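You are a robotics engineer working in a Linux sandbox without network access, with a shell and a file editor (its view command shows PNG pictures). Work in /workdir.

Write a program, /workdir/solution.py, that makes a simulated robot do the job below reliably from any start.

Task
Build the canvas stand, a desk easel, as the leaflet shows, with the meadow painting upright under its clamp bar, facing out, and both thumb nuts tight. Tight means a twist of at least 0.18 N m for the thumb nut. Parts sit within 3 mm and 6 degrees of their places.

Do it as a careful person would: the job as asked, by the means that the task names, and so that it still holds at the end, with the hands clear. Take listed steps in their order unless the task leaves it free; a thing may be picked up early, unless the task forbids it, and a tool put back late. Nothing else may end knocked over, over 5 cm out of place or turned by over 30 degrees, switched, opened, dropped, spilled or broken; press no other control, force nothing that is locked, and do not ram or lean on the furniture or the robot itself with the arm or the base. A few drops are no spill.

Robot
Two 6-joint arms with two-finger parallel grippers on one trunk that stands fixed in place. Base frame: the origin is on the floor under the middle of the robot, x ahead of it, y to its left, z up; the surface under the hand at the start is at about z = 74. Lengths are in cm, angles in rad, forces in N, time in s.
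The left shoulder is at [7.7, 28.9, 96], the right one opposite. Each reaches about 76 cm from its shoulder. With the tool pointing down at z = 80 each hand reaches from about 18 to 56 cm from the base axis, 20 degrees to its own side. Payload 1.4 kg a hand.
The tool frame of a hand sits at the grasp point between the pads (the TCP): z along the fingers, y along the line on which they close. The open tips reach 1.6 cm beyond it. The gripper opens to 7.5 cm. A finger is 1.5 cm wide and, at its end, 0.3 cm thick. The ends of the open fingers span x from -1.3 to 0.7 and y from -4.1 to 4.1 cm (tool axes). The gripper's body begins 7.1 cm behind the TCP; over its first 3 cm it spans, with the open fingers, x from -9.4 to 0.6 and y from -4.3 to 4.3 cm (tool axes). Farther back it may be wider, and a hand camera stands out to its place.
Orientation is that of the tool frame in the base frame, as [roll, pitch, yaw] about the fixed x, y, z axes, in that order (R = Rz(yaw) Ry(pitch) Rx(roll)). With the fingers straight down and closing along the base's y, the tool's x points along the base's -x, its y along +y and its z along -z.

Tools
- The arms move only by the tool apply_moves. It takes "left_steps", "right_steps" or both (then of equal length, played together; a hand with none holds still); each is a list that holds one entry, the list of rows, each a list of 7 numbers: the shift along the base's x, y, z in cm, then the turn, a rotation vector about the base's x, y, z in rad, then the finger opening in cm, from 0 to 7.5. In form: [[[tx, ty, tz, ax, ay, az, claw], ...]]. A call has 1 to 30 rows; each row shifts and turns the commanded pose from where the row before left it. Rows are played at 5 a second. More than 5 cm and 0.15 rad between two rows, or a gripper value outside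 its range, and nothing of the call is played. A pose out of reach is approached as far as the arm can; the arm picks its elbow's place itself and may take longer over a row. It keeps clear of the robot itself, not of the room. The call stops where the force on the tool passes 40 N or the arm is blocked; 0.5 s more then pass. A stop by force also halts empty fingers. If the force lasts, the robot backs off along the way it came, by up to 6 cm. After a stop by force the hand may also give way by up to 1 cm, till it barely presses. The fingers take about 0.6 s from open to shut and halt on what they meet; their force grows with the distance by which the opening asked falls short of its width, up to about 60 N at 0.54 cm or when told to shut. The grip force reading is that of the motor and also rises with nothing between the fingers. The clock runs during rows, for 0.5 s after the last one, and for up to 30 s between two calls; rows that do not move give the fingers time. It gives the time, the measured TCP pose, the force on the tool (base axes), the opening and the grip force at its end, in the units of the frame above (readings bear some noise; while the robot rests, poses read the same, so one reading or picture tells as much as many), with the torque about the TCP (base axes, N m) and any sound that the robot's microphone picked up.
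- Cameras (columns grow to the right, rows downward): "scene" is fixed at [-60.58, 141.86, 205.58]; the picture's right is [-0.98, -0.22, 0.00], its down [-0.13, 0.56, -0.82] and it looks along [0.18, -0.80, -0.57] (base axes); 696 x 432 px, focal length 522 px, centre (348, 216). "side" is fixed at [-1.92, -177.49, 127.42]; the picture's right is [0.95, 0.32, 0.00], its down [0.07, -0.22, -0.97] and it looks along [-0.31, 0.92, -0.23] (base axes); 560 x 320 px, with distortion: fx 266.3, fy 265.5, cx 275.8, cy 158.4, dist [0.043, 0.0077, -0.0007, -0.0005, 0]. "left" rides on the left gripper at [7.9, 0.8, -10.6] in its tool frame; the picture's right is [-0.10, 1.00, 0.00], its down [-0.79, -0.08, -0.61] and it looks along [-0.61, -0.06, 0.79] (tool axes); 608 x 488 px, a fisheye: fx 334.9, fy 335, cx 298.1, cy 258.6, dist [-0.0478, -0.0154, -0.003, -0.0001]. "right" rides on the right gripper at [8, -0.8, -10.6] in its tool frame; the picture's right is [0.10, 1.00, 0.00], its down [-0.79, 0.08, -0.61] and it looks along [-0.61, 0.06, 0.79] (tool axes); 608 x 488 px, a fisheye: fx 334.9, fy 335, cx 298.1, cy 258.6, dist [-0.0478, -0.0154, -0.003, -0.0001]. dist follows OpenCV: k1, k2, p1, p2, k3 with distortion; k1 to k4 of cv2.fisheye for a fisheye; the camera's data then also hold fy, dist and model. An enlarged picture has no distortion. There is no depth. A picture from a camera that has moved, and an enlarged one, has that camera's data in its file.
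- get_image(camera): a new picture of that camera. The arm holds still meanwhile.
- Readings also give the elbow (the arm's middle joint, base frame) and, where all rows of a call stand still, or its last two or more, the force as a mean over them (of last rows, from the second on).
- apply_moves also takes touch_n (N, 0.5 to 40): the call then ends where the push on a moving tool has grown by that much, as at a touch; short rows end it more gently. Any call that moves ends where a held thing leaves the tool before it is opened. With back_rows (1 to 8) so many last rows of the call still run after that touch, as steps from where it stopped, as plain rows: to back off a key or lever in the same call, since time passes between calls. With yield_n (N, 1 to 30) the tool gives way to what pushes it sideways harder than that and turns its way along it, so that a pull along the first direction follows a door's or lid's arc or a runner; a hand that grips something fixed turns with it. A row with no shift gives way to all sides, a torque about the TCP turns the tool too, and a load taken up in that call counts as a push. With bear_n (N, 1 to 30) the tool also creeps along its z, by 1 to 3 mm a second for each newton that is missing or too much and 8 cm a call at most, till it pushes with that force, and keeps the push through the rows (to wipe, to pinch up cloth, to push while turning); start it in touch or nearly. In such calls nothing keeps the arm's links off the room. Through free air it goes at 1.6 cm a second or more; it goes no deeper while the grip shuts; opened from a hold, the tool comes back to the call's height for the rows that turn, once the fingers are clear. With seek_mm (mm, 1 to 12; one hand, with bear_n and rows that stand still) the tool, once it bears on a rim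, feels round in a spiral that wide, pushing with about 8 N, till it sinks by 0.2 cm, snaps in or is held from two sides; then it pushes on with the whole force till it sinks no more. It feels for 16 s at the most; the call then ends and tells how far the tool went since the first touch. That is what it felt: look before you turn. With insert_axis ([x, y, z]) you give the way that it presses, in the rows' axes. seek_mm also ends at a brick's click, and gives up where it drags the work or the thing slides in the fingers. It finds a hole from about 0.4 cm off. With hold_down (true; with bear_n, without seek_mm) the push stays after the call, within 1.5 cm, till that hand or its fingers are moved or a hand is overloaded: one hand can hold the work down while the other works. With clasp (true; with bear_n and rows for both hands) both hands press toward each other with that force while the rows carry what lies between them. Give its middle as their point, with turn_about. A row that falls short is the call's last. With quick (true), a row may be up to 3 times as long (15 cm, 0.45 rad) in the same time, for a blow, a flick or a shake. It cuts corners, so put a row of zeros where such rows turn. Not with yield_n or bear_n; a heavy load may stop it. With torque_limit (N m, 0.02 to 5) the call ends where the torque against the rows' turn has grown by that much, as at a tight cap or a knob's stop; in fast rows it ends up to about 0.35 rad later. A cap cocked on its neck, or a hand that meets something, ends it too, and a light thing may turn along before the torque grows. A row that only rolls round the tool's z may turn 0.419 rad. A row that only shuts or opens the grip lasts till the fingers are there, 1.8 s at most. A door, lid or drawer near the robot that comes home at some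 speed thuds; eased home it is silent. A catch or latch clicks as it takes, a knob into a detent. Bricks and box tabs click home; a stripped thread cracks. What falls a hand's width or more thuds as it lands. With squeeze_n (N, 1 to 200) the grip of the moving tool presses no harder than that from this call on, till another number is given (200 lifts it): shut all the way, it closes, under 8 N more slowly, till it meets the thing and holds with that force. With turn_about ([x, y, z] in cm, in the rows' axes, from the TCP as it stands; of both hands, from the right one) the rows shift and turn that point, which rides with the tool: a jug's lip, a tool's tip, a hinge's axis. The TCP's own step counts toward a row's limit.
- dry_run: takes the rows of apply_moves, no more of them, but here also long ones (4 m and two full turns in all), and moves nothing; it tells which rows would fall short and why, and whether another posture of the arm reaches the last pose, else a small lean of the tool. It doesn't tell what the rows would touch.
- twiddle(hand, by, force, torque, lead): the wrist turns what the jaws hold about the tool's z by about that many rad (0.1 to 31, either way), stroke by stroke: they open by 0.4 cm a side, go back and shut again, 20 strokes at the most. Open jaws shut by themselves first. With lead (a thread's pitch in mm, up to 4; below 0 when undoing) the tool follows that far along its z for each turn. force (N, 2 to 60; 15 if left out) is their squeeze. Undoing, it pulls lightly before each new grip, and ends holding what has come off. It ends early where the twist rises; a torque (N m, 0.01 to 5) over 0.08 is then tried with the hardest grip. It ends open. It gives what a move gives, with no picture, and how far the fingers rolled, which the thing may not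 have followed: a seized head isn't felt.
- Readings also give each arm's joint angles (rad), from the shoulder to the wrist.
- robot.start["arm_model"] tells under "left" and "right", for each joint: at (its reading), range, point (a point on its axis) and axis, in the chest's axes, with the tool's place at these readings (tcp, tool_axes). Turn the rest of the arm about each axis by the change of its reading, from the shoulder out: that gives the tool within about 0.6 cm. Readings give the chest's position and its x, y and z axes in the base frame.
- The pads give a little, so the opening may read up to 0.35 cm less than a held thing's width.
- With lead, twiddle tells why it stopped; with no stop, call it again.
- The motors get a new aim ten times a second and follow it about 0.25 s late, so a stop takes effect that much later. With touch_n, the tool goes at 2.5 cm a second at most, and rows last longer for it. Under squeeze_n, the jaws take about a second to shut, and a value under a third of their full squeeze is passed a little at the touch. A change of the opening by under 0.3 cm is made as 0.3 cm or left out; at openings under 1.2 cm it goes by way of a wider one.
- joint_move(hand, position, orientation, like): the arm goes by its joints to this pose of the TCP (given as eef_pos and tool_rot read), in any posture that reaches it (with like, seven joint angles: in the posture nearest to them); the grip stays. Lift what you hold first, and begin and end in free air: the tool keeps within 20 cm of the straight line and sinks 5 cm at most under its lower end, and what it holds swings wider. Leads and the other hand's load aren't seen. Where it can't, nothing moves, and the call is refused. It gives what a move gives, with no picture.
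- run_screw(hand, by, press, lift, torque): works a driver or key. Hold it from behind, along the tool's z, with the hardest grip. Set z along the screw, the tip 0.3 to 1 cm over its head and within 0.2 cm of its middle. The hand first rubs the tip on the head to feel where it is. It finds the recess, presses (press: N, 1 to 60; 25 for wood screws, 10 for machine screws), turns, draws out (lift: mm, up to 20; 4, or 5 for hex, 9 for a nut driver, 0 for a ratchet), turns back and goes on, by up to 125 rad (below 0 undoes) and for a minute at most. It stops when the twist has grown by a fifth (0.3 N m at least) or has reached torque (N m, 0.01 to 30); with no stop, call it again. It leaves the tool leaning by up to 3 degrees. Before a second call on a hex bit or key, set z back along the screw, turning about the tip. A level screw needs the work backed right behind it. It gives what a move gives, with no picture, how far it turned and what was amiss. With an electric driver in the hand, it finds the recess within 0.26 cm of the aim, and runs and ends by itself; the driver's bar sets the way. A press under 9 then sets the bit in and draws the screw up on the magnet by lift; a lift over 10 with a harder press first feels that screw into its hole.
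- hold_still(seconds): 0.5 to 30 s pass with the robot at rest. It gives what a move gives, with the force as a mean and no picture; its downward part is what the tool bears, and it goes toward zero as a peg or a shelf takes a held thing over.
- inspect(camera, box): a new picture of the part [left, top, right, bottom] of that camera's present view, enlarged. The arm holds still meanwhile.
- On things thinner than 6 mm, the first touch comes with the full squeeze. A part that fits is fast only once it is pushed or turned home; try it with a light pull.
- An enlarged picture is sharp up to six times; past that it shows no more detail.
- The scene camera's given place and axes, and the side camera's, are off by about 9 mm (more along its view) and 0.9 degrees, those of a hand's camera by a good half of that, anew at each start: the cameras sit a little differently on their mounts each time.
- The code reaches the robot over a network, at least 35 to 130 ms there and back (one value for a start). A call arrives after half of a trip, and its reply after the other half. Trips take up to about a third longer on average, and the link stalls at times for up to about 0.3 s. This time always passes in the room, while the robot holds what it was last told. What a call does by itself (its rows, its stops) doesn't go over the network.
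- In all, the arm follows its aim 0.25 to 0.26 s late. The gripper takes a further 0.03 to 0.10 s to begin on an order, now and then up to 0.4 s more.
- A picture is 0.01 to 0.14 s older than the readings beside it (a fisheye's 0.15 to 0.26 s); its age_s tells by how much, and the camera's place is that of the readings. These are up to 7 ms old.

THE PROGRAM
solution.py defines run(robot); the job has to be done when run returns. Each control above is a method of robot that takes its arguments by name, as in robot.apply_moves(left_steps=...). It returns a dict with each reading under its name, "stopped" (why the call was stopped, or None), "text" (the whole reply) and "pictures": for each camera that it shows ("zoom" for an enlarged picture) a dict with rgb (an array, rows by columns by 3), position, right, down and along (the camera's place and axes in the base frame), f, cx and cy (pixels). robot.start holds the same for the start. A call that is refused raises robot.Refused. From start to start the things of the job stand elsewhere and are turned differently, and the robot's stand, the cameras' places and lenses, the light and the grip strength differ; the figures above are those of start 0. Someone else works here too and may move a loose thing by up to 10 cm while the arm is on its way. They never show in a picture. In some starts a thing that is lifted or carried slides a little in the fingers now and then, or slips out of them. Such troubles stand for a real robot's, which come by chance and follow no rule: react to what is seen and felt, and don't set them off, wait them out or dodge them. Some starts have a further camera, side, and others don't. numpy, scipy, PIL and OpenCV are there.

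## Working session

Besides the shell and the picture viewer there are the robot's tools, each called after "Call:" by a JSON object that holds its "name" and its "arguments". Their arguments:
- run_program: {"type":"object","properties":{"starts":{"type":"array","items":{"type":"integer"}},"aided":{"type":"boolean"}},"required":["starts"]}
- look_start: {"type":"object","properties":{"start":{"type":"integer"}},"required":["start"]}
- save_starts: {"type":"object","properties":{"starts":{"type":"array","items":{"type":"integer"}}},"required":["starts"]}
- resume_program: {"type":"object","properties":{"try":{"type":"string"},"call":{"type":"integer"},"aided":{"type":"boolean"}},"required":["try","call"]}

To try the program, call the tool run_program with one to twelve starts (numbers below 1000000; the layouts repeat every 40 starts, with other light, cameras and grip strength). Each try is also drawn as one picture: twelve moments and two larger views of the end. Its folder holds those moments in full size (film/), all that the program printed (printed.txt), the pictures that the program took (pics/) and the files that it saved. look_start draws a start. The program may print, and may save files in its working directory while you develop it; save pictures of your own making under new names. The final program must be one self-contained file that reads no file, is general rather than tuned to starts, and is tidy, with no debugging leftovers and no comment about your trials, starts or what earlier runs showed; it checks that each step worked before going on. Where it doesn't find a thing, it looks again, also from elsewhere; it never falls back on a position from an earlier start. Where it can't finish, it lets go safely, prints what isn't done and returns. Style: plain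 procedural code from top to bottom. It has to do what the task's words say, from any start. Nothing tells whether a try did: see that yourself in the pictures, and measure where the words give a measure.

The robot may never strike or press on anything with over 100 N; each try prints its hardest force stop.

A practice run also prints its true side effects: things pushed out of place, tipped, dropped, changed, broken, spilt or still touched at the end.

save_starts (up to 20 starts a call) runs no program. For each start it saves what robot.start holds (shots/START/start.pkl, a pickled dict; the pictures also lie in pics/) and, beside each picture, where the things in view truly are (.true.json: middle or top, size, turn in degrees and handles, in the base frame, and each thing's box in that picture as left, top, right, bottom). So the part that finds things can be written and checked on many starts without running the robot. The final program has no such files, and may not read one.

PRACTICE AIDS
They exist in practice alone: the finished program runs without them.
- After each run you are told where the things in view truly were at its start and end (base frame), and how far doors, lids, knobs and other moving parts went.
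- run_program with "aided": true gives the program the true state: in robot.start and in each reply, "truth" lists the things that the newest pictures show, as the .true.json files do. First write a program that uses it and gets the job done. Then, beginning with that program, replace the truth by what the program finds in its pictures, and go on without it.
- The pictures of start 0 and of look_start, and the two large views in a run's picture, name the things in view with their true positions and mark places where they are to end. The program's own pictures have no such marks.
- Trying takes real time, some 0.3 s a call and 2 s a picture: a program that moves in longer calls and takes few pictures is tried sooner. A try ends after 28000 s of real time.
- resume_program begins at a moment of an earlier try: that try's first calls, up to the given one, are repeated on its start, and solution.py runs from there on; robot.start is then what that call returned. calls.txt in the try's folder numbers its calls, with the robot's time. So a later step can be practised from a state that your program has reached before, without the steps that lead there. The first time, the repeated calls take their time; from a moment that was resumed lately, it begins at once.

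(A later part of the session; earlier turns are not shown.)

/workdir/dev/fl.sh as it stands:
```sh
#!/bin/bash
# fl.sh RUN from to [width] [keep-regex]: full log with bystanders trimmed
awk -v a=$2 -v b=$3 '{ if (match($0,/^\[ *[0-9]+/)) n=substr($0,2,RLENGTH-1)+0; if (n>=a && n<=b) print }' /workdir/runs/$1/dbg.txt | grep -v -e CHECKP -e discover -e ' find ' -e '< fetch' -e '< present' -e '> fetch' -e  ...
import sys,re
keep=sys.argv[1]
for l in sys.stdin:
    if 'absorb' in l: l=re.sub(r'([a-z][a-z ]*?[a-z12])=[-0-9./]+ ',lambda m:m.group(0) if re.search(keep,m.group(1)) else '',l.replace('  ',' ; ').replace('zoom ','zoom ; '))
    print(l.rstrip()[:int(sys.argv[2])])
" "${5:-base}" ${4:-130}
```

```bash
cd /workdir; cat src/1_geometry.py src/2_shapes.py; cat tmp/n1.py; du -sh runs/* | sort -h | tail -25
```

```text
"""Build the canvas stand with the meadow painting in it.

The hand cameras find the parts by fitting their shapes to the pictures; the same fits calibrate
both arms.  A small planner picks arms, grasps and paths.  Every step is checked by sight or feel.
Lengths are in cm, angles in rad, forces in N; poses are 4 x 4 matrices and may come in stacks.
"""
from contextlib import suppress
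from copy import deepcopy
from itertools import product
from types import SimpleNamespace

import cv2
import numpy as np
from scipy.sparse.csgraph import dijkstra
from scipy.spatial.transform import Rotation

PI = np.pi
EYE = np.eye(4)
HANDS = ("left", "right")
OTHER = {"left": "right", "right": "left"}
SIDE = {"left": 1, "right": -1}
TABLE_Z = 74.0

S = SimpleNamespace()  # everything the program knows; filled by begin()


class Trouble(Exception):
    """A step did not work out; the text says what went wrong."""


# ------------------------------------------------------------------------------------ geometry

def length(v):
    return np.sqrt((np.asarray(v) ** 2).sum(-1))


def unit(v):
    return np.asarray(v) / (length(v)[..., None] + 1e-12)


def dot(a, b):
    return (a * b).sum(-1)


def skew(v):
    return np.cross(np.eye(3), np.asarray(v)[..., None, :])


def nudge(step):
    """Pose from six numbers: a rotation vector and a shift."""
    step = np.asarray(step, float)
    angle = length(step[..., :3])[..., None, None]
    K = skew(unit(step[..., :3]))
    T = np.zeros(step.shape[:-1] + (4, 4))
    T[..., :3, :3] = np.eye(3) + np.sin(angle) * K + (1 - np.cos(angle)) * (K @ K)
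    T[..., :3, 3] = step[..., 3:]
    T[..., 3, 3] = 1
    return T


def step_of(T):
    """The six numbers that nudge() turns into this pose."""
    turn = Rotation.from_matrix(T[..., :3, :3].reshape(-1, 3, 3)).as_rotvec()
    return np.concatenate([turn.reshape(T.shape[:-2] + (3,)), T[..., :3, 3]], -1)


def at(x=0.0, y=0.0, z=0.0):
    place = np.stack(np.broadcast_arrays(x, y, z), -1)
    T = np.tile(EYE, place.shape[:-1] + (1, 1))
    T[..., :3, 3] = place
    return T


def turn(axis, angle):
    """Rotation about the x, y or z axis (0, 1 or 2)."""
    i, j = (axis + 1) % 3, (axis + 2) % 3
    T = np.tile(EYE, np.shape(angle) + (1, 1))
    T[..., i, i] = T[..., j, j] = np.cos(angle)
    T[..., j, i] = np.sin(angle)
    T[..., i, j] = -T[..., j, i]
    return T


def inv(T):
    out = np.array(T)
    out[..., :3, :3] = np.swapaxes(T[..., :3, :3], -1, -2)
    out[..., :3, 3] = -(out[..., :3, :3] @ T[..., :3, 3:])[..., 0]
    return out


def rotated(T, vectors):
    return vectors @ np.swapaxes(T[..., :3, :3], -1, -2)


def placed(T, points):
    return rotated(T, points) + T[..., None, :3, 3]


def adjoint(T):
    """Carries a small step from the axes of T to the axes that T is given in."""
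    R = T[:3, :3]
    return np.block([[R, np.zeros((3, 3))], [skew(T[:3, 3]) @ R, R]])


def aimed(place, z, x):
    """Pose whose z points along z, with its x as near to x as can be."""
    place, z, x = np.broadcast_arrays(place, unit(z), x)
    x = unit(x - z * dot(x, z)[..., None])
    T = np.tile(EYE, z.shape[:-1] + (1, 1))
    T[..., :3, :] = np.stack([x, np.cross(z, x), z, place], -1)
    return T


def between(A, B, share):
    """Poses on the straight way from A to B."""
    return A @ nudge(np.multiply.outer(share, step_of(inv(A) @ B)))


def apart(A, B):
    """Distance and angle between poses."""
    step = step_of(inv(A) @ B)
    return length(step[..., 3:]), length(step[..., :3])


def grid(*ranges):
    """Every combination of the values, as one flat array for each range."""
    return [a.ravel() for a in np.meshgrid(*ranges, indexing="ij")]


# ------------------------------------------------------------------------------------ the things

# Colours as (brightness, red over green, green over blue) in logarithms, relative to the table.
COLOURS = {
    "table": ((-0.15, 0.02, 0.03), (0.35, 0.06, 0.08)),
    "wood": ((0.10, 0.22, 0.41), (0.42, 0.065, 0.11)),
    "walnut": ((-0.62, 0.42, 0.33), (0.42, 0.10, 0.14)),
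    "green": ((-0.35, -0.22, 0.25), (0.45, 0.08, 0.10)),
    "brass": ((-0.20, 0.26, 0.92), (0.55, 0.10, 0.21)),
    "meadow": ((-0.30, -0.17, 0.76), (0.45, 0.12, 0.23)),
    "sky": ((0.00, -0.20, -0.15), (0.40, 0.09, 0.09)),
    "paper": ((0.60, 0.04, 0.08), (0.25, 0.06, 0.08)),
    "dark": ((-1.30, 0.00, 0.00), (0.35, 0.10, 0.12)),
}
CLASSES = list(COLOURS) + ["pale", None]
ZERO = np.zeros(3)
X, Y, Z = np.eye(3)


def line(a, b, out, face, other=ZERO, radius=0.0, colour=None, gap=0.9):
    """Samples along an edge: centre, tangent, outward, the two face normals, radius, colour."""
    a, b = np.array(a, float), np.array(b, float)
    count = int(np.clip(length(b - a) / gap + 1, 2, 16))
    rim = min(0.25, 0.25 * length(b - a)) * unit(b - a)
    return [np.r_[p, unit(b - a), out, face, other, radius, CLASSES.index(colour)]
            for p in np.linspace(a + rim, b - rim, count)]


def circle(centre, radius, face, outward, colour, count=20):
    """Samples round the outer (outward 1) or the inner (outward -1) rim of a flat face."""
    rows = []
    for a in np.arange(count) * 2 * PI / count:
        ray = np.array([np.cos(a), np.sin(a), 0])
        wall = ray if outward > 0 else ZERO
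        rows.append(np.r_[centre + radius * ray, np.cross(Z, ray), outward * ray, face, wall, 0, CLASSES.index(colour)])
    return rows


def moved(rows, T):
    rows = np.array(rows)
    vectors = rotated(T, rows[:, 3:15].reshape(-1, 3)).reshape(-1, 12)
    return list(np.hstack([placed(T, rows[:, :3]), vectors, rows[:, 15:]]))


def box(T, size, colour, bevel=0.03):
    half, rows = np.array(size) / 2, []
    for k, a, b in zip(*grid(range(3), (-1, 1), (-1, 1))):
        along, face, other = np.eye(3)[k], a * np.eye(3)[k - 1], b * np.eye(3)[k - 2]
        mid = (face + other) * (half - bevel)
        rows += line(mid - along * half, mid + along * half, unit(face + other), face, other, bevel, colour)
    return SimpleNamespace(pose=T, half=half, corner=0.0, rows=moved(rows, T))


def drum(low, high, radius, colour):
    rows = circle(high * Z, radius, Z, 1, colour) + circle(low * Z, radius, -Z, 1, colour)
    if radius < 0.5:
        rows = []
    for face, other in ((X, Y), (Y, -X), (-X, -Y), (-Y, X)):
        rows += line(low * Z, high * Z, unit(face + other), face, other, radius, colour, 0.5)
    half = np.array([radius, radius, (high - low) / 2])
    return SimpleNamespace(pose=at(z=(low + high) / 2), half=half, corner=radius, rows=rows)


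def square_hole(T, wide, deep, colour, face=Z):
    rows = []
    for out, along in ((X, Y), (-X, Y), (Y, X), (-Y, X)):
        half = np.array([wide, deep, 0]) / 2
        rows += line((-out - along) * half, (-out + along) * half, out, face, colour=colour, gap=0.5)
    return moved(rows, T)


def depth_to(poses, half, corner, points):
    """Signed distance of points (..., n, 3) from each of k solids, as (..., k, n)."""
    local = np.abs(placed(inv(poses), points[..., None, :, :])) - half[:, None]
    a, b = local[..., 0] + corner[:, None], local[..., 1] + corner[:, None]
    flat = np.hypot(np.maximum(a, 0), np.maximum(b, 0)) + np.minimum(np.maximum(a, b), 0) - corner[:, None]
    tall = local[..., 2]
    return np.hypot(np.maximum(flat, 0), np.maximum(tall, 0)) + np.minimum(np.maximum(flat, tall), 0)


def shape(solids, marks=(), lies=(EYE,), twins=(EYE,), flip=None):
    """A rigid thing.  lies: the ways it can rest on the table, the usual one first;
    twins: the turns that leave it unchanged; flip: a turn that leaves it looking much the same."""
    form = SimpleNamespace(poses=np.array([s.pose for s in solids]), half=np.array([s.half for s in solids]),
                           corner=np.array([s.corner for s in solids]), twins=np.array(twins), flip=flip)
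    rows = np.array([row for s in solids for row in s.rows])
    tips = rows[:, :3] + rows[:, 15:16] * unit(rows[:, 9:12] + rows[:, 12:15])
    form.skin = tips
    for k in (9, 12):
        beyond = tips + 0.2 * rows[:, k:k + 3] - 0.1 * rows[:, 21 - k:24 - k]
        keep = depth_to(form.poses, form.half, form.corner, beyond).min(0) > 0
        rows, tips = rows[keep], tips[keep]
    rows = np.vstack([rows, *marks])
    form.centre, form.tangent, form.out, form.face, form.other = rows[:, :15].reshape(-1, 5, 3).swapaxes(0, 1)
    form.radius, form.colour = rows[:, 15], rows[:, 16].astype(int)
    form.middle = (form.skin.min(0) + form.skin.max(0)) / 2
    form.reach = length(form.skin - form.middle).max()
    form.round = len(twins) > 2
    form.lies = [on_table(form, way) for way in lies]
    return form


def on_table(form, way):
    """The pose of a thing that is turned this way and touches the table with its middle over the origin."""
    middle = rotated(way, form.middle)
    return at(-middle[0], -middle[1], TABLE_Z - rotated(way, form.skin)[:, 2].min()) @ way


def bar(size, offset, hole, colour, extra=(), **traits):
    """A cross bar; its origin is on the underside, midway between the two holes."""
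    marks = []
    for x, (z, face) in ((x, top) for x in (-6, 6) for top in ((size[2], Z), (0, -Z))):
        if len(hole) == 2:
            marks += square_hole(at(x, 0, z), *hole, colour, face)
        else:
            marks += circle(np.array([x, 0, z]), hole[0] / 2, face, -1, colour, count=10)
    return shape([box(at(0, offset, size[2] / 2), size, colour), *extra], marks, **traits)


LEAN = np.radians(10)
RISE = at(0, 2.7, 6.2) @ turn(0, -LEAN)  # midway between the socket mouths, z along the uprights
RING = at(7.5, -5.68, 2.0)
REST_FLOOR = 0.8  # the painting stands this high in its rest
HALF_TURN = turn(2, PI)
ROLLS = turn(0, np.array([0, PI, PI / 2, -PI / 2]))
SPINS = turn(2, np.arange(24) * PI / 12)
LEAFLET_SHEET = at(0, -9.5, 0.2) @ turn(0, -PI / 6)


def finger_outline():
    """The edges of the open fingers that the hand's own camera sees against the table."""
    outer = ((0.54, 0.37, 1.35), (0.56, 0.62, -0.1), (0.58, 0.78, -1.15), (0.6, 1.33, -2.55), (0.63, 2.26, -4.85))
    inner = ((-1.17, 0.07, 1.1), (-1.5, 0.02, 0.45), (-2.85, 0.08, -1.2), (-4.2, 0.18, -2.6))
    rows = []
    for side in (-1, 1):
        for corners, out in ((outer, side * Y), (inner, -side * Y)):
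            corners = (np.array(corners) + 3.75 * Y) * (1, side, 1)
            for a, b in zip(corners, corners[1:]):
                rows += line(a, b, out, X, colour="dark", gap=0.3)
        rows += line((0.52, 3.8 * side, 1.5), (0.52, 4.05 * side, 1.5), Z, X, colour="dark")
    return rows


def all_shapes():
    sockets = [box(RISE @ at(x, 0, -2.3), (3.6, 2.7, 4.6), "wood", 0.08) for x in (-6, 6)]
    mouths = square_hole(RISE @ at(-6), 2.08, 1.28, "wood") + square_hole(RISE @ at(6), 2.08, 1.28, "wood")
    ring = moved(circle(0.7 * Z, 2.25, Z, 1, "brass") + circle(ZERO, 2.25, -Z, 1, "brass") + circle(0.7 * Z, 2.02, Z, -1, "brass", 10), RING)
    # A long outward vector marks a soft border: it is judged by its colours and not fitted as an edge.
    scenery = (line((-8, -0.8, 7.3), (8, -0.8, 7.3), 5 * Z, -Y, colour="meadow", gap=1.5)
               + line((-8, -0.8, 13), (3, -0.8, 13), 4 * Z, -Y, colour="sky", gap=1.5)
               + line((-9, -0.8, 1), (-9, -0.8, 6), -1.5 * X, -Y, colour="meadow", gap=0.6)
               + line((9, -0.8, 1), (9, -0.8, 6), 1.5 * X, -Y, colour="meadow", gap=0.6))
    return {
        "base": shape([box(at(z=1), (22, 17, 2), "wood", 0.15), *sockets], mouths + ring, flip=HALF_TURN),
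        "upright": shape([box(at(z=6), (2, 1.2, 12), "wood", 0.08), box(at(z=16.35), (1.4, 1.2, 8.7), "wood", 0.08),
                          drum(20.7, 23.1, 0.3, None)], lies=[turn(0, -PI / 2), turn(1, PI / 2)],
                         twins=(EYE, HALF_TURN), flip=at(z=20.7) @ turn(0, PI)),
        "ledge": bar((20, 5.2, 1.4), -1.3, (2.08, 1.28), "walnut", lies=ROLLS, flip=at(y=-2.6) @ HALF_TURN,
                     extra=[box(at(0, -3.58, 1.75), (20, 0.64, 0.7), "walnut", 0.1)]),
        "back rail": bar((15.6, 2.7, 1.8), 0, (1.48, 1.28), "wood", lies=ROLLS[[0, 2]],
                         twins=(EYE, HALF_TURN)),
        "clamp bar": bar((15.6, 5.1, 1.4), -1.2, (1.48, 1.28), "green", lies=ROLLS, flip=at(y=-2.4) @ HALF_TURN,
                         extra=[box(at(0, y, -0.3), (15.6, 0.45, 0.6), "green") for y in (1.12, -3.52)]),
        "head rail": bar((15.6, 2.4, 1.2), 0, (0.8,), "walnut", lies=ROLLS[[0, 2]], twins=(EYE, HALF_TURN)),
        "nut": shape([drum(0.4, 1.4, 1.3, "brass"), drum(0, 0.4, 0.8, "brass")],
                     circle(1.4 * Z, 0.33, Z, -1, None, count=8) + circle(ZERO, 0.33, -Z, -1, None, count=8),
                     lies=ROLLS[:3], twins=SPINS),
        "cup": shape([drum(0, 4.2, 1.85, "pale")], circle(4.2 * Z, 1.52, Z, -1, "pale"), lies=ROLLS[:3], twins=SPINS),
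        "painting": shape([box(at(z=6.5), (18, 1.6, 13), None, 0.05)], scenery, lies=ROLLS[[0, 3, 2]]),
        "rest": shape([box(at(z=0.4), (12, 6, 0.8), "wood", 0.12)]
                      + [box(at(0, y, 1.8), (11, 1.0, 2), "wood", 0.12) for y in (-1.4, 1.4)]),
        "fingers": shape([box(at(-4.4, 0, -8.1), (10, 10, 2), None)], finger_outline()),
        "leaflet": shape([box(LEAFLET_SHEET @ at(0, 0.2, 15.05), (42, 0.4, 30.1), "paper")]),
    }


SHAPES = all_shapes()
KINDS = {"leaflet": "leaflet", "base": "base", "painting": "painting", "rest": "rest", "ledge": "ledge",
         "clamp bar": "clamp bar", "upright 1": "upright", "upright 2": "upright", "back rail": "back rail",
         "head rail": "head rail", "cup": "cup", "nut 1": "nut", "nut 2": "nut"}
UPRIGHTS = ("upright 1", "upright 2")
BARS = ("ledge", "back rail", "clamp bar", "head rail")
NUTS = ("nut 1", "nut 2")

SOCKET_DEPTH = 3.6
SHOULDER, NECK, STUD = np.array([12, 20.7, 23.1]) - SOCKET_DEPTH  # the steps of an upright, over its socket
PAINTING_TOP = 14.4
THREAD = 0.7  # a nut slides down its stud to this height before the thread takes it
PIVOT = at(z=-SOCKET_DEPTH / 2)
LEANING = RISE @ PIVOT @ turn(0, -0.033) @ inv(PIVOT)  # the uprights sink back as far as their sockets allow
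# Where each part ends up on the base, and the heights over that place at which it meets a closer fit.
SEATS = {
    "upright 1": (RISE @ at(-6, 0, -SOCKET_DEPTH), [SOCKET_DEPTH]),
    "upright 2": (RISE @ at(6, 0, -SOCKET_DEPTH), [SOCKET_DEPTH]),
    "ledge": (RISE, [STUD, NECK, SHOULDER]),
    "back rail": (LEANING @ at(z=SHOULDER), [STUD - SHOULDER, NECK - SHOULDER]),
    "painting": (RISE @ at(0, -2.15, 1.4), [0.7]),
    "clamp bar": (LEANING @ at(z=PAINTING_TOP), [STUD - PAINTING_TOP, NECK - PAINTING_TOP]),
    "head rail": (LEANING @ at(z=NECK), [STUD - NECK]),
    "nut 1": (LEANING @ at(-6, 0, NECK + 1.2), [STUD - NECK - 1.2]),
    "nut 2": (LEANING @ at(6, 0, NECK + 1.2), [STUD - NECK - 1.2]),
    "cup": (RING @ at(z=0.15), [0.55]),
}


import sys,pickle; sys.path.insert(0,'/workdir/dev')
from tools import *
r=sys.argv[1]; name=sys.argv[2]
for n in map(int,sys.argv[3:]):
    try: load_ck(r,n)
    except Exception as e: print(n,e); continue
    T=where(name); h=S.things[name].parent
    print(n,h,middle_of(name).round(1),'axis',T[:3,2].round(2),*(['tool z',where(h)[:3,2].round(2),'tool y',where(h)[:3,1].round(2),'nut axis in tool',S.things[name].pose[:3,2].round(2)] if h in HANDS else []))
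14M	runs/007_start11
21M	runs/028_start48
21M	runs/028_start49
21M	runs/028_start50
21M	runs/028_start51
21M	runs/028_start52
21M	runs/028_start53
21M	runs/028_start58
21M	runs/028_start59
21M	runs/028_start60
21M	runs/028_start62
21M	runs/028_start63
21M	runs/028_start66
210M	runs/032_start6
324M	runs/032_start2
350M	runs/037_start74
353M	runs/037_start72
355M	runs/037_start79
375M	runs/037_start71
388M	runs/037_start73
440M	runs/037_start76
511M	runs/037_start78
538M	runs/037_start77
755M	runs/037_start98
1.1G	runs/037_start69
```

```bash
cd /workdir; cat tmp/z1.py; bash dev/fl.sh 037_start98 1040 1215 150 'nut' | grep -v glide | head -120
```

```text
# z1.py RUN name halfwidth_cm calls... : big crops round a thing with light overlay
import sys; sys.path.insert(0,'/workdir/dev')
from tools import *
r,name,R=sys.argv[1],sys.argv[2],float(sys.argv[3]); ims=[]; W=260
for n in map(int,sys.argv[4:]):
    pic=load_st(r,n); lens,h=pic.lens,pic.hand; sh=absorb(pic)
    cam=camera_chain(h,S.x)[0]; c=middle_of(name); p=placed(inv(cam),c[None])[0]; u=project(lens,p); w=lens['f']*R/length(p)
    up=unit(project(lens,placed(inv(cam),(c+Z)[None])[0])-u); M=np.array([[-up[1],up[0]],[-up[0],-up[1]]])*W/w
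    A=np.hstack([M,(W-M@u)[:,None]])
    im=cv2.warpAffine(lens['rgb'][:,:,::-1],A,(2*W,2*W),flags=cv2.INTER_CUBIC); im=(255*(im/255)**0.7).astype(np.uint8)
    for m in S.things:
        e=find_edges(pic,m,S.x,2,scenery(S.x))
        if e is None: continue
        q=project(lens,placed(relative_chain(pic,m,S.x)[0],e.points))@A[:,:2].T+A[:,2]
        good=(np.abs(e.offset)<1.3)*e.weight*np.clip(e.agree/0.15,0,1)/np.where(e.rim,1,.4)
        for pp,g,rr in zip(q,good,e.rim): cv2.circle(im,(int(pp[0]*16),int(pp[1]*16)),16,((255,0,255) if rr else (255,255,0)) if g>.5 else (0,0,255),-1,cv2.LINE_AA,4)
    cv2.putText(im,f'{n} {h[0]} {sh.get(name,0):.2f}',(2,14),0,0.5,(0,255,0),1); ims.append(im)
mont(ims,'/workdir/tmp/b.png',3)
[1040 1730.7] absorb right ; nut 2=0.35/0.02 0.3s
[1040 1730.7] < view 15.73824115301167  5.6s
[1040 1730.7] > view 15.73824115301167
[1041 1734.0]   claw right 7.50 -> 7.5 0.1
[1043 1737.8] absorb right ; nut 2=0.74/0.09 0.3s
[1043 1737.8] < view 15.73824115301167  4.8s
[1043 1737.8] > view 15.73824115301167
[1044 1740.3]   claw right 7.50 -> 7.5 0.1
[1046 1744.8] absorb right ; nut 2=0.67/0.12 0.4s
[1046 1744.8] < view 15.73824115301167  6.0s
[1046 1744.8] > take right nut 2
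[1047 1748.6]   claw right 4.40 -> 4.41 0.0
[1049 1752.2] absorb right ; nut 2=0.61/0.19 0.4s
[1052 1757.2] absorb right ; nut 2=0.54/0.06 0.5s
[1054 1761.2]   claw right 0.00 -> 2.55 31.3
[1056 1763.8] absorb right ; nut 2=0.71/0.26 0.7s
[1056 1763.8] < take right nut 2  17.6s
[1056 1763.8] > put_down nut 2
[1058 1772.3] absorb right ; nut 2=0.77/0.03 0.3s
[1060 1775.8] absorb right ; nut 2=0.69/0.02 0.1s
[1061 1777.8] > let_go nut 2 table
[1062 1779.0]   claw right 3.85 -> 3.84 0.0
[1064 1781.4] absorb right ; nut 2=0.69/0.65 0.2s
[1064 1781.4] < let_go nut 2 table  4.0s
[1064 1781.4] < put_down nut 2  20.5s
[1064 1781.4] > view 15.73824115301167
[1065 1783.4]   claw right 7.50 -> 7.5 0.0
[1067 1789.0] absorb right ; nut 2=0.70/0.37 0.4s
[1067 1789.0] < view 15.73824115301167  6.3s
[1067 1789.0] > view 15.73824115301167
[1068 1792.2]   claw right 7.50 -> 7.5 0.1
[1070 1796.6] absorb right ; nut 2=0.88/0.13 0.2s
[1070 1796.6] < view 15.73824115301167  6.0s
[1070 1796.6] > view 15.73824115301167
[1071 1799.7]   claw right 7.50 -> 7.5 0.1
[1073 1802.9] absorb right ; nut 2=0.49/0.20 0.1s
[1073 1802.9] < view 15.73824115301167  4.3s
[1073 1802.9] > view 15.73824115301167
[1074 1805.7]   claw right 7.50 -> 7.5 0.0
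[1076 1808.5] absorb right ; nut 2=0.64/0.20 0.1s
[1076 1808.5] < view 15.73824115301167  3.9s
[1076 1808.5] > take right nut 2
[1077 1817.6]   claw right 4.40 -> 4.41 0.0
[1079 1821.6] absorb right ; nut 2=0.51/0.15 0.1s
[1083 1825.9] absorb right ; nut 2=0.55/0.09 0.1s
[1085 1829.3]   claw right 0.00 -> 2.49 30.4
[1087 1830.7] absorb right ; nut 2=0.47/0.23 0.3s
[1087 1830.7] < take right nut 2  15.3s
[1087 1830.7] > put_down nut 2
[1089 1844.3] absorb right ; nut 2=0.39/0.00 0.9s
[1092 1849.4] absorb right ; nut 2=0.42/0.00 0.8s
[1093 1851.9] > let_go nut 2 table
[1094 1852.9]   claw right 3.79 -> 3.78 0.0
[1096 1855.3] absorb right ; nut 2=0.25/0.07 0.7s
[1096 1855.3] < let_go nut 2 table  3.8s
[1096 1855.3] < put_down nut 2  24.2s
[1096 1855.3] > view 15.73824115301167
[1097 1857.6]   claw left 7.50 -> 7.47 0.2
[1099 1864.5] absorb left ; nut 2=0.63/0.15 0.3s
[1099 1864.5] < view 15.73824115301167  6.3s
[1099 1864.5] > view 15.73824115301167
[1100 1867.8]   claw right 7.50 -> 7.49 0.0
[1102 1871.5] absorb right ; nut 2=0.80/0.05 0.4s
[1102 1871.5] < view 15.73824115301167  5.7s
[1102 1871.5] > take left nut 2
[1103 1875.4]   claw left 4.40 -> 4.35 0.1
[1106 1882.6] absorb left ; nut 2=0.91/0.16 0.1s
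[1109 1887.0] absorb left ; nut 2=0.77/0.07 0.1s
[1111 1890.3]   claw left 0.00 -> 2.53 30.7
[1113 1892.7] absorb left ; nut 2=0.79/0.19 0.4s
[1113 1892.7] < take left nut 2  16.0s
[1113 1892.7] > put_down nut 2
[1115 1900.1] absorb left ; nut 2=0.77/0.01 0.4s
[1117 1904.0] absorb left ; nut 2=0.79/0.01 0.1s
[1118 1905.9] > let_go nut 2 table
[1119 1906.9]   claw left 3.83 -> 3.82 0.2
[1121 1909.3] absorb left ; nut 2=0.70/0.40 0.2s
[1121 1909.3] < let_go nut 2 table  3.9s
[1121 1909.3] < put_down nut 2  19.3s
[1121 1909.3] > view 15.73824115301167
[1122 1911.3]   claw left 7.50 -> 7.5 0.0
[1124 1918.2] absorb left ; nut 2=0.78/0.26 0.4s
[1124 1918.2] < view 15.73824115301167  6.5s
[1124 1918.2] > view 15.73824115301167
[1125 1921.5]   claw left 7.50 -> 7.5 0.0
[1127 1924.2] absorb left ; nut 2=0.71/0.08 0.4s
[1127 1924.2] < view 15.73824115301167  4.9s
[1127 1924.2] > take right nut 2
[1128 1934.2]   claw right 4.40 -> 4.39 0.1
[1131 1945.0] absorb right ; nut 2=0.56/0.07 0.5s
[1135 1949.6] absorb right ; nut 2=0.85/0.13 0.4s
[1137 1953.1]   claw right 0.00 -> 2.49 30.0
[1139 1954.5] absorb right ; nut 2=0.81/0.10 0.7s
[1139 1954.5] < take right nut 2  20.1s
[1139 1954.5] > put_down nut 2
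[1141 1967.1] absorb right ; nut 2=0.67/0.06 0.4s
[1143 1971.0] absorb right ; nut 2=0.35/0.00 0.4s
[1144 1973.1] > let_go nut 2 table
[1145 1974.1]   claw right 3.79 -> 3.76 0.2
[1147 1976.5] absorb right ; nut 2=0.33/0.03 0.5s
[1147 1976.5] < let_go nut 2 table  4.1s
[1147 1976.5] < put_down nut 2  28.1s
[1147 1976.5] > view 15.73824115301167
[1148 1978.8]   claw right 7.50 -> 7.47 0.1
[1150 1983.7] absorb right ; nut 2=0.56/0.32 0.3s
[1150 1983.7] < view 15.73824115301167  6.1s
[1150 1983.7] > view 15.73824115301167
[1151 1986.8]   claw right 7.50 -> 7.47 0.1
[1153 1989.9] absorb right ; nut 2=0.81/0.11 0.2s
[1153 1989.9] < view 15.73824115301167  4.8s
[1153 1989.9] > take left nut 2
[1154 1993.5]   claw left 4.40 -> 4.41 0.1
[1157 2005.0] absorb left ; nut 2=0.89/0.11 0.1s
[1160 2009.3] absorb left ; nut 2=0.76/0.04 0.1s
[1162 2012.7]   claw left 0.00 -> 2.51 30.7
[1164 2014.0] absorb left ; nut 2=0.83/0.16 0.4s
[1164 2014.0] < take left nut 2  19.7s
[1164 2014.0] > put_down nut 2
[1166 2020.9] absorb left ; nut 2=0.69/0.02 0.4s
[1169 2025.5] absorb left ; nut 2=0.75/0.03 0.1s
```

```bash
cd /workdir; python3 tmp/z1.py 037_start98 'nut 2' 3 1067 1070 1073 1076 1079 1087 1124 1127 1135; grep -n "discover nut 2" runs/037_start98/dbg.txt | sed -n 1,60p | cut -c1-120
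```

```text
15:[   5    8.9]   discover nut 2 True [-0. -0.  1.] nut 2:(-2.6,-0.6,-0.0)
22:[   7   17.5]   discover nut 2 False  nut 2:(-1.4,-1.2,-0.0)
29:[   9   22.9]   discover nut 2 False  nut 2:(-1.2,-1.1,-0.0)
34:[  11   28.8]   discover nut 2 False  nut 2:(-1.3,-1.0,-0.0)
1477:[1037 1724.6]   discover nut 2 True [ 0. -0.  1.] nut 2:(-0.5,-0.7,-0.0)
1482:[1040 1730.7]   discover nut 2 False  nut 2:(-0.5,-0.7,-0.0)
1484:[1040 1730.7]   discover nut 2 False  nut 2:(-0.5,-0.7,-0.0)
1489:[1043 1737.8]   discover nut 2 True [ 0.  0. -1.] nut 2:(-0.9,-0.6,0.0)
1495:[1046 1744.8]   discover nut 2 True [ 0.  0. -1.] nut 2:(-0.7,-0.5,0.0)
1536:[1067 1789.0]   discover nut 2 True [-0.  1.  0.] nut 2:(-0.7,-0.5,-0.0)
1542:[1070 1796.6]   discover nut 2 True [ 0.  1. -0.] nut 2:(-1.0,-0.4,-0.0)
1548:[1073 1802.9]   discover nut 2 False  nut 2:(-1.0,-0.4,0.0)
1554:[1076 1808.5]   discover nut 2 True [-0.  1. -0.] nut 2:(-1.0,-0.5,0.0)
1595:[1099 1864.5]   discover nut 2 True [ 0.  0. -1.] 
1601:[1102 1871.5]   discover nut 2 True [ 0. -0. -1.] 
1642:[1124 1918.2]   discover nut 2 True [-0.  1. -0.] nut 2:(-0.0,-0.5,-0.0)
1648:[1127 1924.2]   discover nut 2 True [0. 1. 0.] nut 2:(-0.1,-0.6,0.0)
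1689:[1150 1983.7]   discover nut 2 True [-0. -0. -1.] nut 2:(-0.6,-0.5,0.0)
1695:[1153 1989.9]   discover nut 2 True [ 0. -0. -1.] nut 2:(-0.5,-0.5,-0.0)
1737:[1177 2038.5]   discover nut 2 True [ 0.  1. -0.] nut 2:(-0.4,-0.3,-0.0)
1743:[1180 2046.2]   discover nut 2 True [-0.  1.  0.] nut 2:(-0.4,-0.7,-0.0)
1749:[1183 2052.4]   discover nut 2 False  nut 2:(-0.4,-0.7,-0.0)
1755:[1186 2057.3]   discover nut 2 True [0. 0. 1.] nut 2:(-0.3,0.0,-0.6)
1761:[1189 2063.5]   discover nut 2 True [-0.  1. -0.] nut 2:(-0.3,-0.7,-0.0)
1767:[1192 2068.3]   discover nut 2 True [-0.  1.  0.] nut 2:(-0.4,-0.4,0.0)
1773:[1195 2079.1]   discover nut 2 True [-0.  1.  0.] nut 2:(-0.5,-0.7,-0.0)
1779:[1198 2085.9]   discover nut 2 False  nut 2:(-0.5,-0.7,0.0)
1820:[1221 2143.3]   discover nut 2 True [0. 1. 0.] nut 2:(-0.5,-0.7,-0.0)
1826:[1224 2151.7]   discover nut 2 True [-0.  1.  0.] nut 2:(-0.5,-0.6,-0.0)
1875:[1250 2223.3]   discover nut 2 True [0. 0. 1.] nut 2:(-0.4,-0.4,0.0)
1880:[1254 2234.2]   discover nut 2 True [ 0. -0.  1.] nut 2:(-0.4,-0.4,0.0)
```

View /workdir/tmp/b.png

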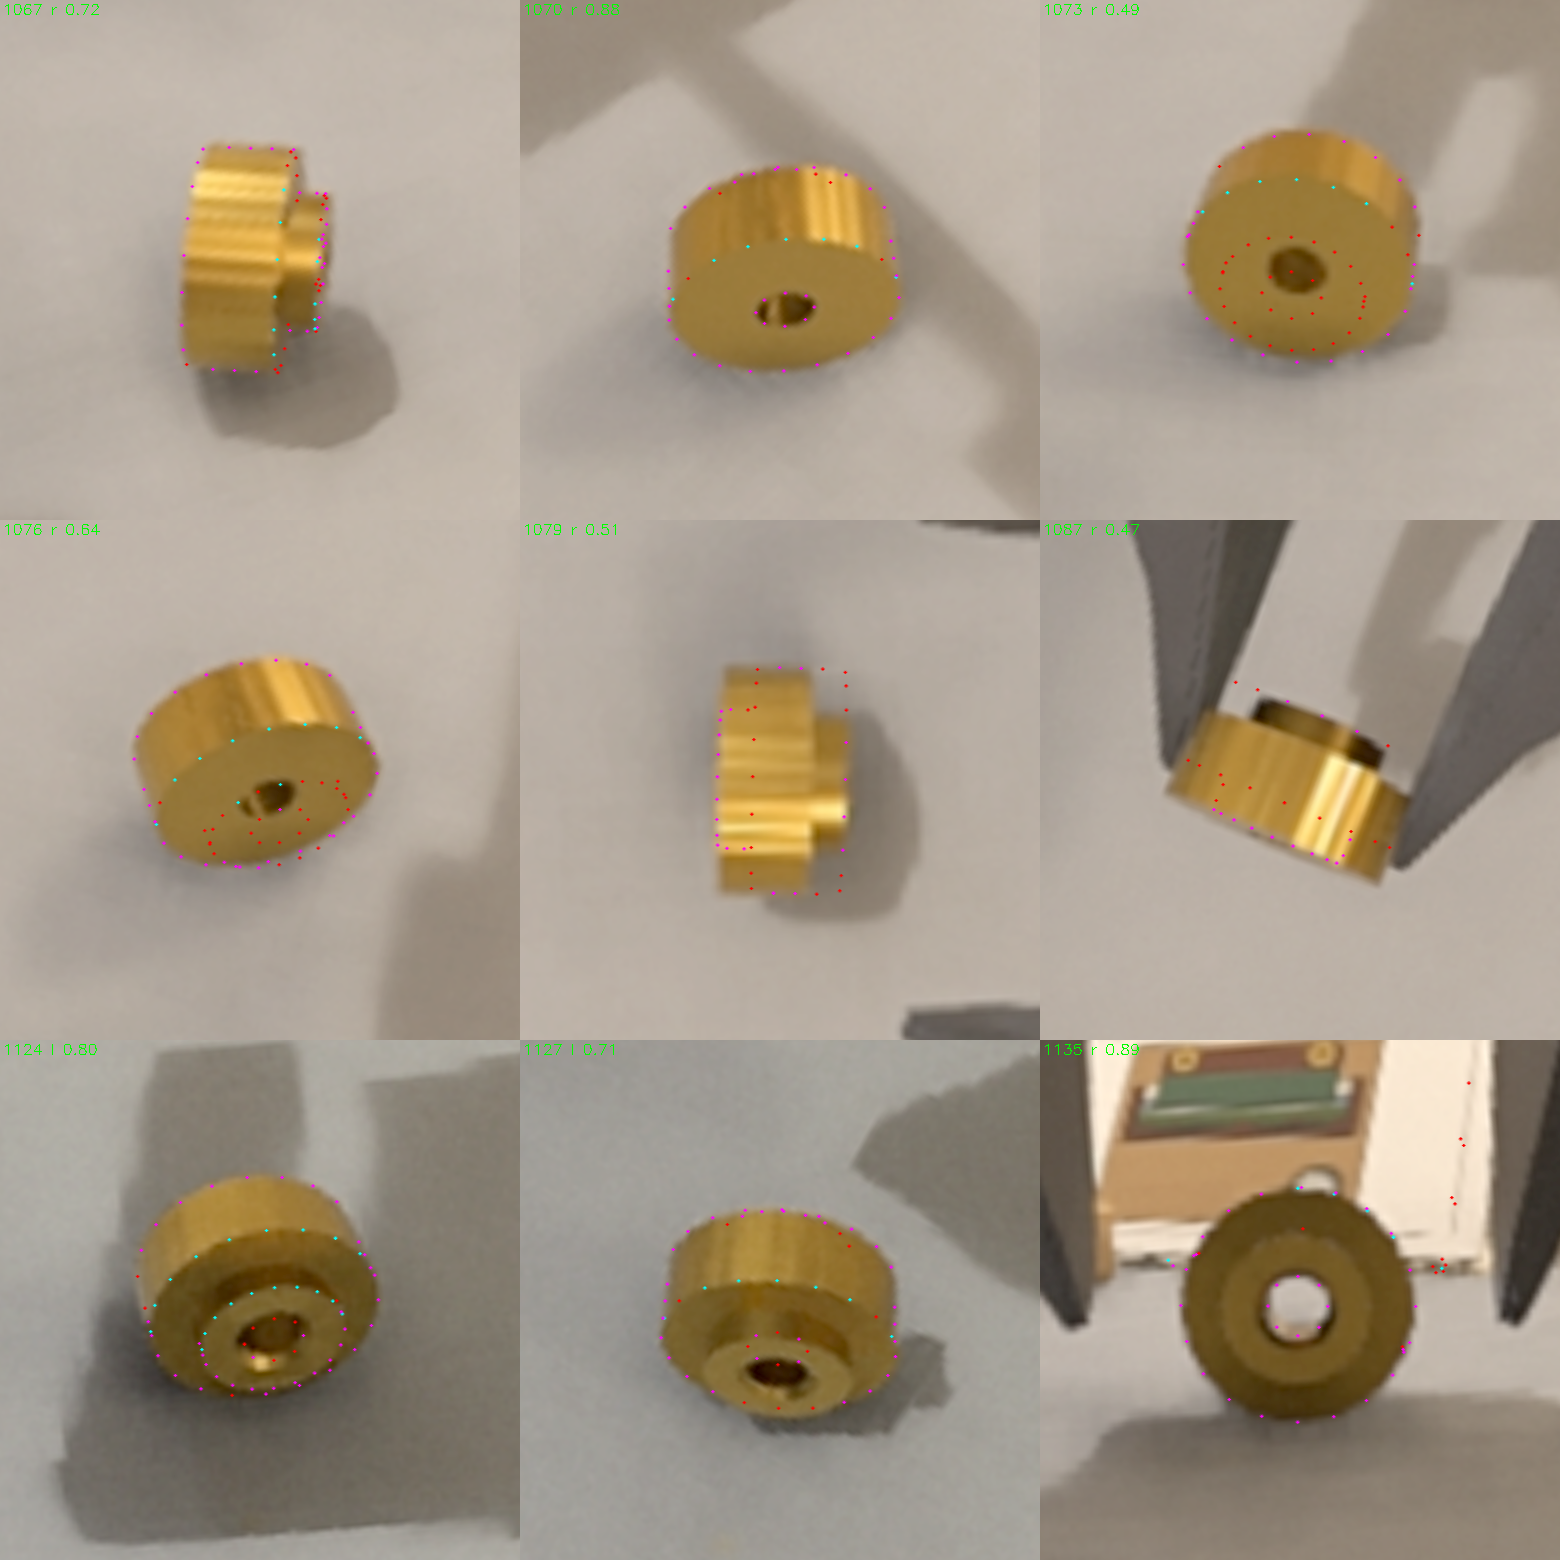

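```bash
cd /workdir; cat src/4_estimate.py | sed -n 1,134p; cat dev/tools.py | head -40
```

```text
# ------------------------------------------------------------------------------------ what is where
# One Kalman filter holds the errors of both arms and the poses of all things.  An arm has six rows of
# six: joint offsets, errors of its root and its flange, sag under weight, camera mount, passing drift.

ARM_SLOT = {"left": slice(0, 36), "right": slice(36, 72)}
SLOT = {name: slice(72 + 6 * k, 78 + 6 * k) for k, name in enumerate(KINDS)}
STATE = 72 + 6 * len(KINDS)
DRIFT = np.array([0.0015, 0.0015, 0.002, 0.003, 0.003, 0.003])
SAG = np.array([0, 0.5, 0.7, 9, 6, 0]) * 1e-4
ARM_SPREAD = np.r_[[0.04] * 6, [0.015] * 3, [0.4] * 3, [0.01] * 3, [0.15] * 3,
                   0, 1e-4, 1.5e-4, 5e-4, 5e-4, 8e-4, [0.008] * 3, 0.3, 0.35, 0.6, DRIFT]


def spread(angles, shifts, axes=EYE):
    """Covariance of a pose from its spreads about and along the given axes."""
    A = np.kron(np.eye(2), axes[:3, :3])
    return A @ np.diag(np.r_[np.broadcast_to(angles, 3), np.broadcast_to(shifts, 3)] ** 2) @ A.T


def shifted(covariance, T):
    """A covariance given in the axes of T, in the axes that T is given in."""
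    return adjoint(T) @ covariance @ adjoint(T).T


def table_spread(T, angle, shift):
    """Covariance, in its own axes, of a thing that lies on the table."""
    return spread((0.002, 0.002, angle), (shift, shift, 0.02), inv(T))


def note_joints(hand, joints):
    """Take a new joint reading; the drift fades as the arm moves."""
    arm = S.arm[hand]
    change = np.abs(joints - arm.joints).max()
    keep = np.exp(-change / 0.15) * (0.85 if change > 0 else 1)
    drift = np.arange(STATE)[ARM_SLOT[hand]][30:]
    S.x[drift] *= keep
    S.P[drift] *= keep
    S.P[:, drift] *= keep
    S.P[drift, drift] += (1 - keep ** 2) * DRIFT ** 2
    frames = arm_frames(arm.root, joints)
    masses = ((2, frames[2][:3, 3]), (3, frames[3][:3, 3]), (6, (frames[6] @ at(-3, 0, -12))[:3, 3]))
    arm.joints = joints
    arm.lever = np.array([sum(np.cross(place - frames[k][:3, 3], -Z) @ frames[k][:3, axis]
                              for link, place in masses if link > k) for k, axis in enumerate(JOINT_AXES)])


def true_root(hand):
    return S.arm[hand].root @ nudge(S.x[ARM_SLOT[hand]][6:12])


def true_joints(hand, x=None):
    offsets, _, _, sag, _, drift = (S.x if x is None else x)[ARM_SLOT[hand]].reshape(6, 6)
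    return S.arm[hand].joints + offsets + (SAG + sag) * S.arm[hand].lever + drift


def chain(name, x):
    """World pose of a hand or thing in state x, and how it shifts and turns with that state."""
    if name == "table":
        return EYE, np.zeros((6, STATE))
    if name in HANDS:
        errors = x[ARM_SLOT[name]].reshape(6, 6)
        root = S.arm[name].root @ nudge(errors[1])
        frames = arm_frames(root, true_joints(name, x))
        T = frames[-1] @ nudge(errors[2])
        axes = np.stack([adjoint(F)[:, axis] for F, axis in zip(frames, JOINT_AXES)], 1)
        J = np.zeros((6, STATE))
        J[:, ARM_SLOT[name]] = np.hstack([axes, adjoint(root), adjoint(T), axes * S.arm[name].lever,
                                          np.zeros((6, 6)), axes])
        return T, J
    thing = S.things[name]
    T, J = chain(thing.parent, x)
    T = T @ thing.pose @ nudge(x[SLOT[name]])
    J[:, SLOT[name]] += adjoint(T)
    return T, J


def camera_chain(hand, x):
    T, J = chain(hand, x)
    mount = np.arange(STATE)[ARM_SLOT[hand]][24:30]
    T = T @ S.arm[hand].mount @ nudge(x[mount])
    J[:, mount] += adjoint(T)
    return T, J


def where(name):
    return chain(name, S.x)[0]


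def form_of(name):
    return SHAPES[KINDS.get(name, "fingers")]


def middle_of(name):
    return placed(where(name), form_of(name).middle[None])[0]


def put(name, parent, T, covariance):
    """Start the belief about a thing anew: it is at world pose T and moves with its parent."""
    S.things[name] = SimpleNamespace(parent=parent, pose=inv(where(parent)) @ T, firm=False, trust=2)
    slot = SLOT[name]
    S.x[slot] = S.P[slot] = S.P[:, slot] = 0
    S.P[slot, slot] = covariance


def loosen(name, covariance):
    S.P[SLOT[name], SLOT[name]] += covariance
    S.things[name].firm = False


def retwin(name, twin):
    """Describe a symmetric thing by another of its equal poses."""
    S.things[name].pose = S.things[name].pose @ twin
    A, slot = adjoint(inv(twin)), SLOT[name]
    S.P[slot] = A @ S.P[slot]
    S.P[:, slot] = S.P[:, slot] @ A.T


def forget(name):
    """Count a thing as lost.  One that lay on the table is still kept clear of there, until it is found again."""
    S.last_seen[name] = SimpleNamespace(pose=where(name), parent=S.things[name].parent)
    del S.things[name]


def commit(x, P):
    S.x, S.P = x.copy(), (P + P.T) / 2
    for name, thing in S.things.items():
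        thing.pose = thing.pose @ nudge(S.x[SLOT[name]])
        S.x[SLOT[name]] = 0


def children(parent):
    return [name for name, thing in S.things.items() if thing.parent == parent]


import sys,pickle,time,os
sys.path.insert(0,'/workdir/tmp'); sys.path.insert(0,'/workdir/dev')
import prog as G
from prog import *
from truth import things
from mont import mont
np.set_printoptions(precision=3,suppress=True,linewidth=200)
TN={'easel base':'base','easel upright':'upright','easel ledge':'ledge','back rail':'back rail','clamp bar':'clamp bar','head rail':'head rail','thumb nut':'nut','small brush cup':'cup','poppy meadow painting':'painting','canvas rest':'rest','leaflet':'leaflet'}
def true_pose(t):
    k=TN[t['name']]; f=SHAPES[k]; c=t['centre']; R=turn(2,np.radians(t['yaw']))
    if k=='leaflet': return at(c[0],c[1],74)@R
    if k=='painting': return at(c[0],c[1],74.8)@R
    if k=='upright': return at(c[0],c[1],74.6)@R@turn(0,-PI/2)@at(z=-11.55)
    return at(c[0],c[1],0)@R@f.lies[0]
def truth_poses(s):
    out={}
    for t in things(s):
        k=TN[t['name']]; n=k if k in KINDS else (k+' 1' if k+' 1' not in out else k+' 2')
        out[n]=true_pose(t)
    return out
def load_start(s):
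    return SimpleNamespace(start=pickle.load(open(f'/workdir/shots/{s}/start.pkl','rb')))
def overlay(pic,names=None,scale=1,x=None,flip=True):
    x=S.x if x is None else x
    im=cv2.resize(pic.lens['rgb'][:,:,::-1],None,fx=scale,fy=scale,interpolation=cv2.INTER_CUBIC)
    sol=scenery(x) if S.things else None
    for n in (names or list(S.things)):
        e=find_edges(pic,n,x,2,sol)
        if e is None: continue
        u=project(pic.lens,placed(relative_chain(pic,n,x)[0],e.points))
        good=(np.abs(e.offset)<1.3)*e.weight*np.clip(e.agree/0.15,0,1)/np.where(e.rim,1,.4)
        for p,g,r in zip((u+.5)*scale-.5,good,e.rim):
            cv2.circle(im,(int(p[0]*16),int(p[1]*16)),int(13*scale**.5),((255,0,255) if r else (255,255,0)) if g>.5 else (0,0,255),-1,cv2.LINE_AA,4)
    return im[::-1,::-1].copy() if flip else im
import glob
def run_dir(r): return '/workdir/runs/'+r if os.path.isdir('/workdir/runs/'+r) else sorted(glob.glob('/workdir/runs/'+r+'*'))[0]
def load_st(r,n):
    h,lens,st,a,k=pickle.load(open(f'{run_dir(r)}/st/{n:04d}.pkl','rb'))
    vars(S).update(st); return prepare(h,lens)
def load_ck(r,n):
```

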